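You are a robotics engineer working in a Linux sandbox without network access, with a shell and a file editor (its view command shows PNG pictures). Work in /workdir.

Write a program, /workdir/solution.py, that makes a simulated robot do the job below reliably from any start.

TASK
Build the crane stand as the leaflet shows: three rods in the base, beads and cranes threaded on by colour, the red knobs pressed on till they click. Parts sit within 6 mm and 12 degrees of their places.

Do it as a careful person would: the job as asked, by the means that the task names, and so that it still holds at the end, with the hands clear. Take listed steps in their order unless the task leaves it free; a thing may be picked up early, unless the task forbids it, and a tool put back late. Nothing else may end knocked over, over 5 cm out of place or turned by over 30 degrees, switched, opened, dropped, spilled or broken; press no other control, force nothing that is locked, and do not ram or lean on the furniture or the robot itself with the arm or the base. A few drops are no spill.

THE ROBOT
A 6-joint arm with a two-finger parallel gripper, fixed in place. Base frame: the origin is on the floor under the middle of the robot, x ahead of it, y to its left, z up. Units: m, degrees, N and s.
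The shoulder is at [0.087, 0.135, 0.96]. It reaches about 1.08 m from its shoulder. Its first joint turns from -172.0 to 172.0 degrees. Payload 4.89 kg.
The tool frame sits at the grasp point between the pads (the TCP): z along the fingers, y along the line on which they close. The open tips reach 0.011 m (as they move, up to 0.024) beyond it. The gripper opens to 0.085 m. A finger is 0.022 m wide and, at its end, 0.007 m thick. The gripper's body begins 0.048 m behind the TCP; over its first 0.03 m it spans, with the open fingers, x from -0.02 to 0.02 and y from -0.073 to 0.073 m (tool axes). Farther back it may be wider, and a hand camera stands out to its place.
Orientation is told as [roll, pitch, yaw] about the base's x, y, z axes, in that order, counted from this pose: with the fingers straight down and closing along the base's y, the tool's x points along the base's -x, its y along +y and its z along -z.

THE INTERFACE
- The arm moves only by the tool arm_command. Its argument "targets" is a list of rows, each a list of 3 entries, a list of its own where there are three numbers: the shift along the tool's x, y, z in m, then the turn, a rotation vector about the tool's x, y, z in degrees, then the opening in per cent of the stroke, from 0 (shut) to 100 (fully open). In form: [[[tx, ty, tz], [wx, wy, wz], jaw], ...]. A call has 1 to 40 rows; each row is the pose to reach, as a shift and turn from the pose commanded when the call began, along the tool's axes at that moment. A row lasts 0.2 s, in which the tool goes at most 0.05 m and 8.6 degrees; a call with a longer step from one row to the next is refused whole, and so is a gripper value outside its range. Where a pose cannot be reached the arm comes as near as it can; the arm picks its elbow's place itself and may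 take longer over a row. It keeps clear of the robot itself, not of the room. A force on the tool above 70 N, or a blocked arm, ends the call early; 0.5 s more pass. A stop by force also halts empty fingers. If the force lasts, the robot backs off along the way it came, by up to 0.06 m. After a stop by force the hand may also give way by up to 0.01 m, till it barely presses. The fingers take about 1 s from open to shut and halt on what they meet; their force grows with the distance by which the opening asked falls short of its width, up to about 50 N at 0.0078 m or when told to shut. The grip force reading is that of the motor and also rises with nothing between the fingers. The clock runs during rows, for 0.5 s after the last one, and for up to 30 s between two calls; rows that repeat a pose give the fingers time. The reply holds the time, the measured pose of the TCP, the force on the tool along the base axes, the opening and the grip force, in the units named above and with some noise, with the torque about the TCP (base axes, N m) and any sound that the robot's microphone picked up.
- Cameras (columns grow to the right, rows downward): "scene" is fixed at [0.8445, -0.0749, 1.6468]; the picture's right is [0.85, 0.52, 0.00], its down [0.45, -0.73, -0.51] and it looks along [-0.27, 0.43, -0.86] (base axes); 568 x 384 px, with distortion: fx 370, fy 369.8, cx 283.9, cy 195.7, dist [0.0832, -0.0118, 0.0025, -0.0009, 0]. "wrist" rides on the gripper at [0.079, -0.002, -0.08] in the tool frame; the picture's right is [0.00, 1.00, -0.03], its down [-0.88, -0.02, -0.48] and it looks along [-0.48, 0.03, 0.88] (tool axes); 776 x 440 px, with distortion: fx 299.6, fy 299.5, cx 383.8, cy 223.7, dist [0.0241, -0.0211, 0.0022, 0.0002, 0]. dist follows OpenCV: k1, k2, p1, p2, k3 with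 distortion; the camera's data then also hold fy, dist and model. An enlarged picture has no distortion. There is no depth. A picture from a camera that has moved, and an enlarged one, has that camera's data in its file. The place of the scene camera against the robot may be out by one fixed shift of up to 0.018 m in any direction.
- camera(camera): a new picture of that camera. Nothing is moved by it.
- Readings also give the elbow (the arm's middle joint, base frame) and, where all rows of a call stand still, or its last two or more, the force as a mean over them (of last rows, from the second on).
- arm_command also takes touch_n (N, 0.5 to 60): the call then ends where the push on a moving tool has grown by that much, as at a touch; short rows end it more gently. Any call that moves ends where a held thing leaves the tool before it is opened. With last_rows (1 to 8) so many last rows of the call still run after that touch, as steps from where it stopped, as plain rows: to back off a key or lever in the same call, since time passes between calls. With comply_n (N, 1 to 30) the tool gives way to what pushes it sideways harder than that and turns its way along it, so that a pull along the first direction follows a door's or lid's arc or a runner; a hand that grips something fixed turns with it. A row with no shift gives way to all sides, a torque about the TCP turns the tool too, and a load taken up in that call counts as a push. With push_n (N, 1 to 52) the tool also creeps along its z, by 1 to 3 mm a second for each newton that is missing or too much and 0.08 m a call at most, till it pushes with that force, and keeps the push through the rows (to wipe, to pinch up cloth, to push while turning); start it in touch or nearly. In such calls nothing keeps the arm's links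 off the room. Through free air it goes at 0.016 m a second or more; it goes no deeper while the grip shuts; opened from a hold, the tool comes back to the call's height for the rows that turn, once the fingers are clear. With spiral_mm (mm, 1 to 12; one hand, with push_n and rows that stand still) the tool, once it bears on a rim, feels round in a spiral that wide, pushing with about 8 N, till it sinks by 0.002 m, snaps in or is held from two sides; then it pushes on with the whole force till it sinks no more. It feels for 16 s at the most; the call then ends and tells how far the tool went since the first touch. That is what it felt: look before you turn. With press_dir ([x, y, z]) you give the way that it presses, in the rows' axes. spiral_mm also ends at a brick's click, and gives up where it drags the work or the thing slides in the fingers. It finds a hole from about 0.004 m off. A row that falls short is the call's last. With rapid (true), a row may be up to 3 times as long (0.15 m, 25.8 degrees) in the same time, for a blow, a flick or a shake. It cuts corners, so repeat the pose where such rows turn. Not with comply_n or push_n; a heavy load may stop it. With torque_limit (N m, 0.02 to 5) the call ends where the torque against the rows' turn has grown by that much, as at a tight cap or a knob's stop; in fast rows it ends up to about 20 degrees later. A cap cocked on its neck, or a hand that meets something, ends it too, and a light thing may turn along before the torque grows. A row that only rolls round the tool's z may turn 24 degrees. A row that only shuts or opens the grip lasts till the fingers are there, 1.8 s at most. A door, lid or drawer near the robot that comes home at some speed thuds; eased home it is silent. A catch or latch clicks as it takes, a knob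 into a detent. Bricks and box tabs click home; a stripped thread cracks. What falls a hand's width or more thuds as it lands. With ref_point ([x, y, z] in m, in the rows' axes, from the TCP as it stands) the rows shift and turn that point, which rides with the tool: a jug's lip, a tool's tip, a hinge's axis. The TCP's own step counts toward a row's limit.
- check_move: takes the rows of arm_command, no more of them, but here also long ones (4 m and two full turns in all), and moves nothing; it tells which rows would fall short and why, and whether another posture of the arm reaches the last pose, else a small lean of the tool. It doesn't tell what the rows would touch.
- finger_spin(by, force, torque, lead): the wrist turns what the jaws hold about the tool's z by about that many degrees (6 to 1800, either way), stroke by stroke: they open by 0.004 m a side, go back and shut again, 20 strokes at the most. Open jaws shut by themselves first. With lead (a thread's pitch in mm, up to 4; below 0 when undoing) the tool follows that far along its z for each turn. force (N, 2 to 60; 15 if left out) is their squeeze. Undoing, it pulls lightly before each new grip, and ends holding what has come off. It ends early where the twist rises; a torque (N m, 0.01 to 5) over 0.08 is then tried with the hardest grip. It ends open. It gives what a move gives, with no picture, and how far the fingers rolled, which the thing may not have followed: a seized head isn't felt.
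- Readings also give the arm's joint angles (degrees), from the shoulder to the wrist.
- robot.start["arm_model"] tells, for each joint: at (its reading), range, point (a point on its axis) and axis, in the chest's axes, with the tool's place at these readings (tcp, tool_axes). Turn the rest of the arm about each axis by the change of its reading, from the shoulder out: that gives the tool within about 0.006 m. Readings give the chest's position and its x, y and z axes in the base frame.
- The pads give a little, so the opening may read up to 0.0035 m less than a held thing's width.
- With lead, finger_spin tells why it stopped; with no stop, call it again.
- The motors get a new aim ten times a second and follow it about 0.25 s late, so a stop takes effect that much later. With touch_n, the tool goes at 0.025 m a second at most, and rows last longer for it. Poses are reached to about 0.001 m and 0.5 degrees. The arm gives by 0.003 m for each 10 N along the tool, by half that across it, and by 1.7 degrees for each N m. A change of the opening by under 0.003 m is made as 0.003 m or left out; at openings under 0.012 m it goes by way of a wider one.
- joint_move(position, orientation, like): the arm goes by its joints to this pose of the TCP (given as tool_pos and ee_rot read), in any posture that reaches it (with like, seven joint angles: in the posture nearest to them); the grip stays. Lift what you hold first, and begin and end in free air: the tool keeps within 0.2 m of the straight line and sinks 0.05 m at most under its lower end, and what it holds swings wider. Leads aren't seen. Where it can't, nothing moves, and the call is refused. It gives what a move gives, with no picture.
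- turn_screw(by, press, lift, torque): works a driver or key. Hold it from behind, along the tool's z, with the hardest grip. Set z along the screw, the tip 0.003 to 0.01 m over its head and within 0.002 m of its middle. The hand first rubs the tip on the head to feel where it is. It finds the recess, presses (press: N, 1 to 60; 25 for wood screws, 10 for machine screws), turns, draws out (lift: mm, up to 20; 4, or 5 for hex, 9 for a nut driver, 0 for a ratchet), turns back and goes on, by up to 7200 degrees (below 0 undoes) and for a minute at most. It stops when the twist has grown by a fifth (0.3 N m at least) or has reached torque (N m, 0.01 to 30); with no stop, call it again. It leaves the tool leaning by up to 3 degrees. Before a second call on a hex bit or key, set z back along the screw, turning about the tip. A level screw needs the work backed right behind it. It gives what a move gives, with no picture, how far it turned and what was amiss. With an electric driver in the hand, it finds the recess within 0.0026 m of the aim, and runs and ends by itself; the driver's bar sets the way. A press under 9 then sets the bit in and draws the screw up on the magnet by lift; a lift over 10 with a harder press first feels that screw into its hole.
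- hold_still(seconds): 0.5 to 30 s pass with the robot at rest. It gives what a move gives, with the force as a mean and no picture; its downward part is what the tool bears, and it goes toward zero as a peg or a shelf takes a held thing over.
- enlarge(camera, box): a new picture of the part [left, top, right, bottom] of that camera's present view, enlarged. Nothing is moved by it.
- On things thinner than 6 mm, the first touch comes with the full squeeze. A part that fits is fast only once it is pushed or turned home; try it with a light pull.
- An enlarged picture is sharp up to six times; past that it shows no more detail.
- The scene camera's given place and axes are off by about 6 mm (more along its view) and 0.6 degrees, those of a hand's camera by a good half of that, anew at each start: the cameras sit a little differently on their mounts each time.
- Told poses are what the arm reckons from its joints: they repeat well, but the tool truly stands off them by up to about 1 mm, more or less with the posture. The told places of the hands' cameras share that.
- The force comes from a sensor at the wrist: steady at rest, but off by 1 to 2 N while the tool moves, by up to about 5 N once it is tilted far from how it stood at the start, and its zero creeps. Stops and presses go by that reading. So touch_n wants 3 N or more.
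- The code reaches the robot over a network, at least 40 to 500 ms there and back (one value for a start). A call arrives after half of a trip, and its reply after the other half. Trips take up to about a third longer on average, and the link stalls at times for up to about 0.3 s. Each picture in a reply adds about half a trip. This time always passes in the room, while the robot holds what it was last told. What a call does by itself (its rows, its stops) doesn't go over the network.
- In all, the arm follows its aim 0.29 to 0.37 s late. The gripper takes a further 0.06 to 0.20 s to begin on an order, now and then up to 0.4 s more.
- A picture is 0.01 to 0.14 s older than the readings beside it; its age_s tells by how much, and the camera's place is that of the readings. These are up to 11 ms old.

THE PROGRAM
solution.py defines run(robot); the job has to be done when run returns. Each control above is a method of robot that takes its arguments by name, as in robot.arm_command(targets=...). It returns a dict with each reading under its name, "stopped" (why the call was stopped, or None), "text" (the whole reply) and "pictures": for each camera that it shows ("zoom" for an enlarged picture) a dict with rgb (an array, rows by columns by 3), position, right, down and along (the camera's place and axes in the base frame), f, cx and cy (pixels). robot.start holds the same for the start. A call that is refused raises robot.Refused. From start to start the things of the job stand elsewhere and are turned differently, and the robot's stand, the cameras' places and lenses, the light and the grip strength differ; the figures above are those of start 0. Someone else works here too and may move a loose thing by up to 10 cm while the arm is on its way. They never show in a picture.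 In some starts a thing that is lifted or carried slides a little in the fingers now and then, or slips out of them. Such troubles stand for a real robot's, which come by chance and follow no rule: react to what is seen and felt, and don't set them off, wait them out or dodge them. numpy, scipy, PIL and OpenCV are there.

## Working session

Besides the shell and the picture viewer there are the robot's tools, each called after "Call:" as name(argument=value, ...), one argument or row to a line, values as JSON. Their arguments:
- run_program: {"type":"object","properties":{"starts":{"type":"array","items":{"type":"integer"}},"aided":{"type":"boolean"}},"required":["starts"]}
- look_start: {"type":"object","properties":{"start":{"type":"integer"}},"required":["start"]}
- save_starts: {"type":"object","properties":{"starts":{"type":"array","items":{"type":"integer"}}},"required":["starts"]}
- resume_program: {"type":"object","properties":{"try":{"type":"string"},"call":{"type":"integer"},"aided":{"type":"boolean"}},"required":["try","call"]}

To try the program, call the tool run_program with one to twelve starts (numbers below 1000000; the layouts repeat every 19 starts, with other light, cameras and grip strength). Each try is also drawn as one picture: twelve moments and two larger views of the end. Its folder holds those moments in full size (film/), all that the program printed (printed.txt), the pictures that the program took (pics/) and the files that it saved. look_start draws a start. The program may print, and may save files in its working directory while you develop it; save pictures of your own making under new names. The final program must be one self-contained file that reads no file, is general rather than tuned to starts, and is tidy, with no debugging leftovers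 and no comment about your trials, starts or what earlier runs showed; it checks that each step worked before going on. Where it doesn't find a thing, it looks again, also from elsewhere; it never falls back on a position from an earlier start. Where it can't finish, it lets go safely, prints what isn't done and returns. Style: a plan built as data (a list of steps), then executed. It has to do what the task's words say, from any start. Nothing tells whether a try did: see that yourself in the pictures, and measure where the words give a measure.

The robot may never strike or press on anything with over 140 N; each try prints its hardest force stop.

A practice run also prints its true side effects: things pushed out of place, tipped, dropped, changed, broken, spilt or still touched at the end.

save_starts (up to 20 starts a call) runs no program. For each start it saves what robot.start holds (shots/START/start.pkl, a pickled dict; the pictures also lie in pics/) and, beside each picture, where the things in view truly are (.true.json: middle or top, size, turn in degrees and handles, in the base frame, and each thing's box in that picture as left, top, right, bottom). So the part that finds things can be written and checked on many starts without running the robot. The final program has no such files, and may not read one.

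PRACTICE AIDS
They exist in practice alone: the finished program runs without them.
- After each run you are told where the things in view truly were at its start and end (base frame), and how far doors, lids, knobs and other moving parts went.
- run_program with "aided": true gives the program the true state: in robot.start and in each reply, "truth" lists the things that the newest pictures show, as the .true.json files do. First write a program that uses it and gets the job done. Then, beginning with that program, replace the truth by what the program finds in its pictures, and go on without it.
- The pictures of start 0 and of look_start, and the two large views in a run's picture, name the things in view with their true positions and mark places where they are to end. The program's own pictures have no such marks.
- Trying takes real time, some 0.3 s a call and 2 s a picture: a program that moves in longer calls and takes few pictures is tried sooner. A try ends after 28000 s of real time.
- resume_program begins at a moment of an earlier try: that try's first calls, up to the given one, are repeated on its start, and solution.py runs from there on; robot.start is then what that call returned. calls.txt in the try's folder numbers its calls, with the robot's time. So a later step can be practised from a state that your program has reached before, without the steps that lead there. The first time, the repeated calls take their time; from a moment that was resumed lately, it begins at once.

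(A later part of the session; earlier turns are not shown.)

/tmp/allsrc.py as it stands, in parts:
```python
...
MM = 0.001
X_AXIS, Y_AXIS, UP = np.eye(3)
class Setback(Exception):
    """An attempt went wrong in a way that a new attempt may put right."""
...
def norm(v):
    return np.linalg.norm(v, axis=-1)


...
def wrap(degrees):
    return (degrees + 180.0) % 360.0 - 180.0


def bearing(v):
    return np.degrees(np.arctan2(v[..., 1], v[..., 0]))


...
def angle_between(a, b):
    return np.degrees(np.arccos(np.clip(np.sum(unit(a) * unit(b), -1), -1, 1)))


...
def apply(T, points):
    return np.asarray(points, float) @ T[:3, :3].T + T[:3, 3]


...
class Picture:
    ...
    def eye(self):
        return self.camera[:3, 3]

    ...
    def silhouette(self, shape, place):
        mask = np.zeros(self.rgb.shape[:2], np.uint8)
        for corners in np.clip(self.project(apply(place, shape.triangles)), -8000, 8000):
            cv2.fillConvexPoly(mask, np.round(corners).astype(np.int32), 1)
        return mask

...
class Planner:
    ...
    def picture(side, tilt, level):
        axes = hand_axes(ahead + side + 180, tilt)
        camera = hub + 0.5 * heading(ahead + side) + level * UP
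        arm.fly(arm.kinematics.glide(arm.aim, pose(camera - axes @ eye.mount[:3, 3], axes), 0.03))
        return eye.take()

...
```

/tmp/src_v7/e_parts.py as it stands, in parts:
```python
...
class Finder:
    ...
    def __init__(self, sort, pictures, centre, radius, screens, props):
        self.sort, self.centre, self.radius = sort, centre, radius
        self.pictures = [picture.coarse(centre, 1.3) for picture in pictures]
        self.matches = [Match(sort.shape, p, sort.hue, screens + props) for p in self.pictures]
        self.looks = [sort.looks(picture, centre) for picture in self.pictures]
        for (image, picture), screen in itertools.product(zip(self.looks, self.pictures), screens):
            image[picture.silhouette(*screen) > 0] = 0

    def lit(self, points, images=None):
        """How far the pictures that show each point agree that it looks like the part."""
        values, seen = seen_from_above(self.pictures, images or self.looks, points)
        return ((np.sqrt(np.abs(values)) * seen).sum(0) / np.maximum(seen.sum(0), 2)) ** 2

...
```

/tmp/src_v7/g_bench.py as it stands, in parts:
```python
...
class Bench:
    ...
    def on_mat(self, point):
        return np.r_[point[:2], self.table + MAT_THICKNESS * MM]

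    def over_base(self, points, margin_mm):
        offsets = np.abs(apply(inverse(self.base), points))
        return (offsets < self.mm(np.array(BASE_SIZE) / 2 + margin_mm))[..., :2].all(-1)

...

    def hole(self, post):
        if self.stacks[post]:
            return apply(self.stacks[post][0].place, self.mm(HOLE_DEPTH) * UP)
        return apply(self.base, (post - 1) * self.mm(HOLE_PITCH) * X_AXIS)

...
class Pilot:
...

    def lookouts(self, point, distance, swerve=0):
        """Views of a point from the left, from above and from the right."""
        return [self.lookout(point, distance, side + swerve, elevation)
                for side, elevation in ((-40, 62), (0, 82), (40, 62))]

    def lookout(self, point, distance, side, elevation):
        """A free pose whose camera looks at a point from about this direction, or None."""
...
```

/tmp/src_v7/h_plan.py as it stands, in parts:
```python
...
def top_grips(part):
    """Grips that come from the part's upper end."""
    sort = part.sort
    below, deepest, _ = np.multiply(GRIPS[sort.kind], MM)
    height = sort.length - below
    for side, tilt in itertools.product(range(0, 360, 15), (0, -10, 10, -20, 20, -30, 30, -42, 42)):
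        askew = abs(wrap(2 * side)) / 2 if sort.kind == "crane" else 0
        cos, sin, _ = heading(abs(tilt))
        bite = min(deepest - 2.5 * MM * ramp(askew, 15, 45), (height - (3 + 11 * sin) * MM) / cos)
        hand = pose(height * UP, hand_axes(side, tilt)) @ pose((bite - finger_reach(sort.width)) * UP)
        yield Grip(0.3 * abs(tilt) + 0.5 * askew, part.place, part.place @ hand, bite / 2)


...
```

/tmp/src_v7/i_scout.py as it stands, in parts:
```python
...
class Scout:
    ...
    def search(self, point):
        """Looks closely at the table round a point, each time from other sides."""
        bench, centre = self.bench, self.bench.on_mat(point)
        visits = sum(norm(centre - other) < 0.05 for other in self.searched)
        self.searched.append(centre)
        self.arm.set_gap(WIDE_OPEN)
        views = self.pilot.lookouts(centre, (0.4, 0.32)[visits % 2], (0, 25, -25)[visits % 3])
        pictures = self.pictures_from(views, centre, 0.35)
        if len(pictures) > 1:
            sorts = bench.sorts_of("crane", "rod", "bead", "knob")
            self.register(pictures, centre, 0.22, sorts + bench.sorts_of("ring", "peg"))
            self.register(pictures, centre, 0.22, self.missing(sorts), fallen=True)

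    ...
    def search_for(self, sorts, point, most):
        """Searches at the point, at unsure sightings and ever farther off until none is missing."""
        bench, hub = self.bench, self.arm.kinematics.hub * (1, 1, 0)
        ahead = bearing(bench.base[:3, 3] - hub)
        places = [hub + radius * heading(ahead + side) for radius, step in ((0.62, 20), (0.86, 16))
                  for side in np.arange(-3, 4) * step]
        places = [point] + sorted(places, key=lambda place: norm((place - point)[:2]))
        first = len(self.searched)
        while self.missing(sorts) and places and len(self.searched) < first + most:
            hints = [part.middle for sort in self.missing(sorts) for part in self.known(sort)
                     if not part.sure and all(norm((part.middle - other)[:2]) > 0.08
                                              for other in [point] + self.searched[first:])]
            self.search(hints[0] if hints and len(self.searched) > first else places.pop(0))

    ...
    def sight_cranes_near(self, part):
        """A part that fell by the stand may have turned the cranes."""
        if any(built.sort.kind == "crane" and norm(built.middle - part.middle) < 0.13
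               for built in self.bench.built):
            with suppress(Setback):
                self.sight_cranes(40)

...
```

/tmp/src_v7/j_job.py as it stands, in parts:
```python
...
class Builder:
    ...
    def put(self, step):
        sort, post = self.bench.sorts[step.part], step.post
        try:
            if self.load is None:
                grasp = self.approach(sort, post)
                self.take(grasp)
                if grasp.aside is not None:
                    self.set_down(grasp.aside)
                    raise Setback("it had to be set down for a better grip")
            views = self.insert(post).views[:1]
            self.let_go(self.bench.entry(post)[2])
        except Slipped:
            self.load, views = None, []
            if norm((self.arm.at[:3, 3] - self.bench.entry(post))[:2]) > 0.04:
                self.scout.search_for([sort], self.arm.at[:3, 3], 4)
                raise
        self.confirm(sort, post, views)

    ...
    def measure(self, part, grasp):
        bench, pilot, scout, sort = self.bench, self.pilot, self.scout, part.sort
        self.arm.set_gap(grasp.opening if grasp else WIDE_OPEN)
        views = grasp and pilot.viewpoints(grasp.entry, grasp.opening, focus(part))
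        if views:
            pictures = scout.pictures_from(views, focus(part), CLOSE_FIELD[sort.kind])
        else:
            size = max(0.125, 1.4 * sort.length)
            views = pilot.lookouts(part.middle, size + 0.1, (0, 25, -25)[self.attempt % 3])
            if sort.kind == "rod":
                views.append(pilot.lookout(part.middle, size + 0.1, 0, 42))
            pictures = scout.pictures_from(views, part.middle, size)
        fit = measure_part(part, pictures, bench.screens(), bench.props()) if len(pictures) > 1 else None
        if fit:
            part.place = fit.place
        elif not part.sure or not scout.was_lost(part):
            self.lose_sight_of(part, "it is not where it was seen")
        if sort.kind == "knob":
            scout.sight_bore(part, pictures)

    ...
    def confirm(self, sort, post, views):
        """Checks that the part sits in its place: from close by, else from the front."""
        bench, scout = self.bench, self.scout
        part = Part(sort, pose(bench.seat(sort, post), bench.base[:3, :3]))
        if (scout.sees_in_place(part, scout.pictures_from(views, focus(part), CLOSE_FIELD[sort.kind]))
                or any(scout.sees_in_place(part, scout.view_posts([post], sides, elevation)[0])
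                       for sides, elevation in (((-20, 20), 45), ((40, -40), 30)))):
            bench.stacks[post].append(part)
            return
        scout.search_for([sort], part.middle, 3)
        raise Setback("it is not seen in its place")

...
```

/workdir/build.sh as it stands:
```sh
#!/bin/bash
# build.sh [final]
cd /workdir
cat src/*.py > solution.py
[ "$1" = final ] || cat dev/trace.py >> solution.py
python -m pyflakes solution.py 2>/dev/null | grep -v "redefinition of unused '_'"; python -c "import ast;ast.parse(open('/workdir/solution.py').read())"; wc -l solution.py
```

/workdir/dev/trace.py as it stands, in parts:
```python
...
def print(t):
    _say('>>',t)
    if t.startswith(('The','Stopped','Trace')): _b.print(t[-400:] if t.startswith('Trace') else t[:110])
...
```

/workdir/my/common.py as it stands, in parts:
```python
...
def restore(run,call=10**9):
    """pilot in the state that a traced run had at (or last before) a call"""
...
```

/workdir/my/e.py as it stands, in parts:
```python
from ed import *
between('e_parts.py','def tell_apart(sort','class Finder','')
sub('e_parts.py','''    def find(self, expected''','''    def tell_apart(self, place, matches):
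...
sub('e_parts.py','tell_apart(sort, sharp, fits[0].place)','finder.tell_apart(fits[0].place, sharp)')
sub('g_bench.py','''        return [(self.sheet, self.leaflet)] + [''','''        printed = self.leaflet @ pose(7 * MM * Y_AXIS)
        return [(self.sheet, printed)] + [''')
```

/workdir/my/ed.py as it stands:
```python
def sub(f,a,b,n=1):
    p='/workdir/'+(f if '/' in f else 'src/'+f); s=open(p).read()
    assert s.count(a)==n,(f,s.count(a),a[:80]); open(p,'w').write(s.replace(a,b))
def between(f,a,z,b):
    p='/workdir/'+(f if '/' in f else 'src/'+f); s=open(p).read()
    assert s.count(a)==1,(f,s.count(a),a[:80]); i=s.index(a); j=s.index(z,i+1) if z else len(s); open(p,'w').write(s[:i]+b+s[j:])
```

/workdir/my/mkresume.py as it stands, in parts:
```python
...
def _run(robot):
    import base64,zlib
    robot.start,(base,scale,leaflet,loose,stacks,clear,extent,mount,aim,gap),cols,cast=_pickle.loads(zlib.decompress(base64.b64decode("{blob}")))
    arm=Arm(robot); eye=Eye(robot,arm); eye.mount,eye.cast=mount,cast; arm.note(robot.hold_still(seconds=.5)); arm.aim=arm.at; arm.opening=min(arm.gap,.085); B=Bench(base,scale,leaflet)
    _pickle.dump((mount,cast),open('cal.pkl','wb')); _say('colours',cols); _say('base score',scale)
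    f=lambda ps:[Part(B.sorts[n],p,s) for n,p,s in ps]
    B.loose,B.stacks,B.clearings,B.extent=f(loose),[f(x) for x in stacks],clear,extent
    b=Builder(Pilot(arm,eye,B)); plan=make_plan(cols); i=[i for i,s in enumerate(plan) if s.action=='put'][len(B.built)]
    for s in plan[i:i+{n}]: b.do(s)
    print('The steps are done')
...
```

View /workdir/my/m.png

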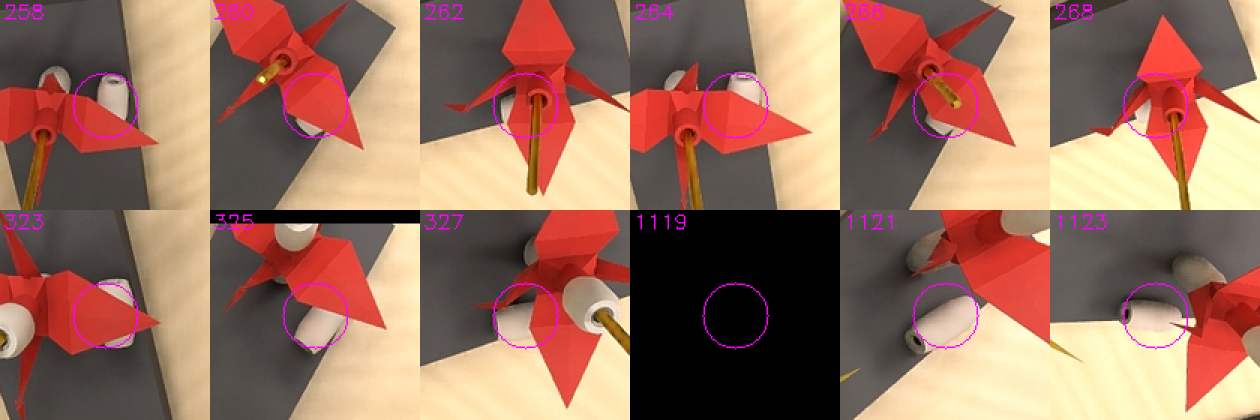

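```bash
cd /workdir/my; export OMP_NUM_THREADS=1; grep -n -A12 'def seen_from_above' ../src/*.py | cut -d- -f3- ; python - <<'E'
from ed import *
sub('h_plan.py','part.place @ hand, bite / 2)','part.place @ hand, min(bite - MM, 7 * MM))')
sub('g_bench.py','''    def lookouts(self, point, distance, swerve=0):
        """Views of a point from the left, from above and from the right."""
        return [self.lookout(point, distance, side + swerve, elevation)
                for side, elevation in ((-40, 62), (0, 82), (40, 62))]
''','''    def lookouts(self, point, distance, swerve=0, low=False):
        """Views of a point from left to right; the low ones show what lies under the cranes."""
        ways = ((-60, 40), (-20, 34), (20, 34), (60, 40)) if low else ((-40, 62), (0, 82), (40, 62))
        return [self.lookout(point, distance, side + swerve, elevation) for side, elevation in ways]
''')
sub('i_scout.py','''        views = self.pilot.lookouts(centre, (0.4, 0.32)[visits % 2], (0, 25, -25)[visits % 3])
''','''        low = visits % 2 and bench.over_base(centre, 60)
        views = self.pilot.lookouts(centre, (0.4, 0.32)[visits % 2], (0, 25, -25)[visits % 3], low)
''')
sub('i_scout.py','''                  for side in np.arange(-3, 4) * step]
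''','''                  for side in np.arange(-3, 4) * step]
        places += [bench.hole(post) for post in (0, 0, 2, 2) if len(bench.stacks[0]) > 2]
''')
sub('j_job.py','self.scout.search_for([sort], self.arm.at[:3, 3], 4)','self.scout.search_for([sort], self.arm.at[:3, 3], 7)')
sub('j_job.py','''        scout.search_for([sort], part.middle, 3)
        raise Setback("it is not seen''','''        scout.search_for([sort], part.middle, 5)
        raise Setback("it is not seen''')
sub('j_job.py','''            views = pilot.lookouts(part.middle, size + 0.1, (0, 25, -25)[self.attempt % 3])
''','''            views = pilot.lookouts(part.middle, size + 0.1, (0, 25, -25)[self.attempt % 3],
                                   low=bool(bench.cranes_near(part, 0.07)))
''')
sub('g_bench.py','''    def hole(self, post):''','''    def cranes_near(self, part, distance):
        return any(built.sort.kind == "crane" and norm(built.middle - part.middle) < distance
                   for built in self.built)

    def hole(self, post):''')
sub('j_job.py','low=bool(bench.cranes_near(part, 0.07))','low=bench.cranes_near(part, 0.065)')
between('i_scout.py','''        if any(built.sort.kind == "crane" and norm''','''            with suppress(Setback):''','''        if self.bench.cranes_near(part, 0.13):
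''')
E
python - <<'E'
from common import *
for run in ('027_start9','027_start10','027_start11','027_start12'):
    p=restore(run,330); B=p.bench
    for post in (0,2):
      for d in (.32,.225):
        c=B.on_mat(B.hole(post)); o=[]
        for v in p.lookouts(c,d,0,True):
            if v is None: o.append(None); continue
            e=apply(v,p.eye.mount[:3,3])-c; o.append((int(wrap(bearing(e)-bearing(p.kinematics.hub-c))),int(90-angle_between(e,UP)),int(norm(e)*100)))
        print(run,post,o)
E
```

```text
../src/d_survey.py:20:def seen_from_above(pictures, images, grid):
    """Each picture's image at the grid's points, and where these are in view."""
    pixels = [picture.project(grid) for picture in pictures]
    return (np.array([sample(image, at) for image, at in zip(images, pixels)]),
            np.array([sample(picture.clear, at) * picture.frames(at)
                      for picture, at in zip(pictures, pixels)]))


def rough_level(pictures, centre):
    """The height at which the pictures' patterns agree best."""
    patterns = [np.tanh(4 * (cv2.GaussianBlur(p.shade, (0, 0), 1.5)
                             - cv2.GaussianBlur(p.shade, (0, 0), 5))) for p in pictures]

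027_start9 0 [(-60, 40, 32), (-20, 34, 32), (20, 34, 32), (60, 40, 32)]
027_start9 0 [(-60, 39, 22), (-20, 34, 22), (20, 34, 22), (60, 39, 22)]
027_start9 2 [(-60, 40, 31), (-20, 34, 32), (19, 34, 32), (60, 40, 32)]
027_start9 2 [(-60, 39, 28), (-20, 45, 22), (19, 33, 28), (60, 39, 22)]
027_start10 0 [(-60, 40, 32), (-20, 34, 32), (20, 34, 32), (60, 40, 32)]
027_start10 0 [(-60, 40, 22), (-20, 34, 22), (20, 34, 28), (60, 40, 22)]
027_start10 2 [(-60, 40, 32), (-20, 34, 32), (20, 34, 32), (60, 40, 32)]
027_start10 2 [(-60, 40, 22), (-20, 34, 22), (20, 34, 22), (60, 40, 22)]
027_start11 0 [(-60, 40, 31), (-20, 34, 31), (20, 34, 32), (60, 40, 32)]
027_start11 0 [(-60, 39, 22), (-20, 34, 22), (20, 34, 22), (60, 39, 22)]
027_start11 2 [(-60, 40, 32), (-20, 34, 32), (20, 34, 31), (60, 40, 31)]
027_start11 2 [(-60, 39, 28), (-19, 45, 22), (20, 34, 28), (60, 39, 22)]
027_start12 0 [(-60, 40, 32), (-20, 34, 32), (20, 34, 32), (60, 40, 32)]
027_start12 0 [(-60, 39, 22), (-20, 34, 22), (20, 22, 28), (60, 39, 28)]
027_start12 2 [(-60, 40, 32), (-20, 34, 32), (20, 34, 31), (60, 40, 32)]
027_start12 2 [(-60, 39, 22), (-20, 34, 22), (20, 34, 22), (60, 40, 22)]
```

```bash
cd /workdir/my; export OMP_NUM_THREADS=1; grep -n -A8 '^def sample' ../src/*.py | cut -d- -f3-; python - <<'E'
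from ed import *
sub('e_parts.py','image[picture.silhouette(*screen) > 0] = 0','image[picture.silhouette(*screen) > 0] = -0.01')
sub('e_parts.py','''        return ((np.sqrt(np.abs(values))''','''        seen = seen * (values >= 0)
        return ((np.sqrt(np.abs(values))''')
sub('my/mkresume.py','''    for s in plan[i:i+{n}]''','''    {(sys.argv+['pass'])[4]}
    for s in plan[i:i+{n}]''')
E
python mkresume.py 027_start9 262 1 "b.scout.search_for([B.sorts['bead']],np.array([.53,.44,.9]),7)"
```

```text
../src/c_vision.py:110:def sample(image, pixels):
    """The image's values at these (sub)pixels."""
    flat = np.asarray(pixels, np.float32).reshape(-1, 2)
    grid = np.resize(flat, (len(flat) // 1024 + 1, 1024, 2))
    values = cv2.remap(image, grid, None, cv2.INTER_LINEAR, borderMode=cv2.BORDER_REPLICATE)
    values = values.reshape((-1,) + image.shape[2:])[:len(flat)]
    return values.reshape(np.shape(pixels)[:-1] + image.shape[2:])


2506 solution.py
state of 262
```

Call:
resume_program(
  try="027_start9",
  call=262,
  aided=true,
)

```text
start 9: the program ran to its end; ended at 766 s after 63 calls; force stops 0; side effects: none; picture: runs/028_start9/film.png
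truly, at the start (base frame, m): slate crane base middle [0.644, 0.416, 0.745], turned -169.0 degrees; brass rod middle [0.891, 0.308, 0.811], turned 21.0 degrees; white paper bead middle [0.762, 0.191, 0.752], turned 69.0 degrees; small red crane middle [0.46, 0.769, 0.763], turned 35.0 degrees; white paper bead middle [0.835, 0.29, 0.752], turned -39.0 degrees; small blue crane middle [0.379, 0.712, 0.763], turned 35.0 degrees; brass rod middle [0.941, 0.286, 0.811], turned 172.0 degrees; white paper bead middle [0.824, 0.05, 0.752], turned -109.0 degrees; small yellow crane middle [0.445, 0.616, 0.763], turned 35.0 degrees; white paper bead middle [0.885, 0.278, 0.752], turned -29.0 degrees; small orange crane middle [0.363, 0.56, 0.763], turned 35.0 degrees; brass rod middle [0.991, 0.215, 0.811], turned 92.0 degrees; white paper bead middle [0.874, 0.068, 0.752], turned 154.0 degrees; small green crane middle [0.297, 0.656, 0.763], turned 35.0 degrees; white paper bead middle [0.915, 0.199, 0.752], turned 132.0 degrees; small purple crane middle [0.527, 0.673, 0.763], turned 35.0 degrees
truly, at the end (base frame, m): slate crane base middle [0.644, 0.416, 0.745], turned -169.0 degrees; brass rod middle [0.531, 0.394, 0.811], turned 39.0 degrees; small red crane middle [0.531, 0.394, 0.808], turned -4.0 degrees; brass rod middle [0.644, 0.416, 0.811], turned -171.0 degrees; white paper bead middle [0.531, 0.393, 0.828], turned -178.0 degrees; small yellow crane middle [0.645, 0.416, 0.808], turned 12.0 degrees; white paper bead middle [0.884, 0.278, 0.752], turned -29.0 degrees; small orange crane middle [0.363, 0.56, 0.763], turned 35.0 degrees; brass rod middle [0.757, 0.438, 0.811], turned 123.0 degrees; small green crane middle [0.757, 0.438, 0.808], turned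 10.0 degrees; white paper bead middle [0.915, 0.199, 0.752], turned 132.0 degrees; small purple crane middle [0.527, 0.673, 0.763], turned 35.0 degrees; red end knob middle [0.688, 0.159, 0.741], turned -173.0 degrees; red end knob middle [0.772, 0.074, 0.749], turned -68.0 degrees; red end knob middle [0.823, 0.148, 0.749], turned 116.0 degrees; crane board middle [0.412, 0.664, 0.74], turned -55.0 degrees
The steps are done
```

```bash
cd /workdir && cat > tr.sh <<'E'
#!/bin/bash
# tr.sh RUN from to [grep]
awk -F'[][ ]' -v a=${2:-0} -v b=${3:-99999} '!/^\[/ || ($2>=a && $2<=b)' runs/$1/trace.txt | grep -E "${4:-.}" | sed -E 's/: the force on the tool changed by as much as was aske? None//; s/ +/ /g' | cut -c1-${5:-125}
E
chmod +x tr.sh; ./tr.sh 028_start9 2 | head -40
```

```text
[7 10s] register [0.53 0.44 0.74] bea2 kno3 ora1 blu1 pur1
[7 18s] register [0.53 0.44 0.74] bea2 kno3 ora1 blu1 pur1
[15 26s] register [0.53 0.39 0.74] bea2 kno3 ora1 blu1 pur1
[15 37s] register [0.53 0.39 0.74] bea3* kno3 ora1 blu1 pur1
[15 37s] STEP put the bead (left)
[23 37s] inplace red crane True 0.76/0.74 [-0.78 -0. -0.37] [ -0.01 0.16 -14.66]
[23 37s] inplace yellow crane True 0.81/0.79 [-0.01 0.13 -0.26] [ 0.22 0.16 -0.19]
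[23 38s] inplace green crane True 0.78/0.77 [-0.73 -0.48 0.02] [0.1 0.03 0.02]
[31 44s] measure bead score 0.84/0.64 at [526.82 423.21 765.71] lean 90.4 yaw -100.6 moved [-0.03 0.36 0.01]
[31 60s] take cost 202 tilt 56 skew 90 open 35.4 aside in [-1. 58. 49.] q [ 44. 60. 59. 74. 128. -32.]
[36 60s] taken gap 25.30 width 15.37
[38 60s] ! stopped in row 19 [-1.6 -0.2 1.7] [605.2 248.2 755.5]
[40 60s] set down bead [594.37 248.03 738.84] lean 90 height 1.1
[40 60s] >> put the bead (left): it had to be set down for a better grip
[47 63s] measure bead score 0.89/0.86 at [594.69 260.6 738.83] lean 90.5 yaw 5.8 moved [ 0.59 -0.08 -0.12]
[47 66s] take cost 31 tilt -32 skew 0 open 25.4 in [ 0. 0. 28.] q [ -2. 35. 116. 149. 58. -94.]
[52 66s] taken gap 14.40 width 15.37
[56 66s] shape score 0.89/0.89 at [530.29 393.42 881.82] lean 0.5 yaw -0.0 moved [-0.34 -0.93 -0.96]
[57 66s] load kept bead 0.91 [-0.42 -0.03 0.2 ] [-0.03 -0.01 -0. ]
[59 66s] lower True (0, 0) drop 11.8 vs seat [ 0.33 -0.24 12.76] F [-2.5 0.9 1. ] q [ 38. 62. 44. 51. 116. -17.]
[63 66s] inplace bead True 0.62/0.62 [-0.83 -0.85 0. ] [0. 0. 0.]
[63 66s] >> The steps are done
[63 66s] END real 630 s None
```

```bash
cd /workdir && ./build.sh && rm -rf /tmp/src_v7 && cp -r src /tmp/src_v7 && df -h /workdir | tail -1
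```

```text
2506 solution.py
/dev/vda        252G  6.1G   76G   8% /
```

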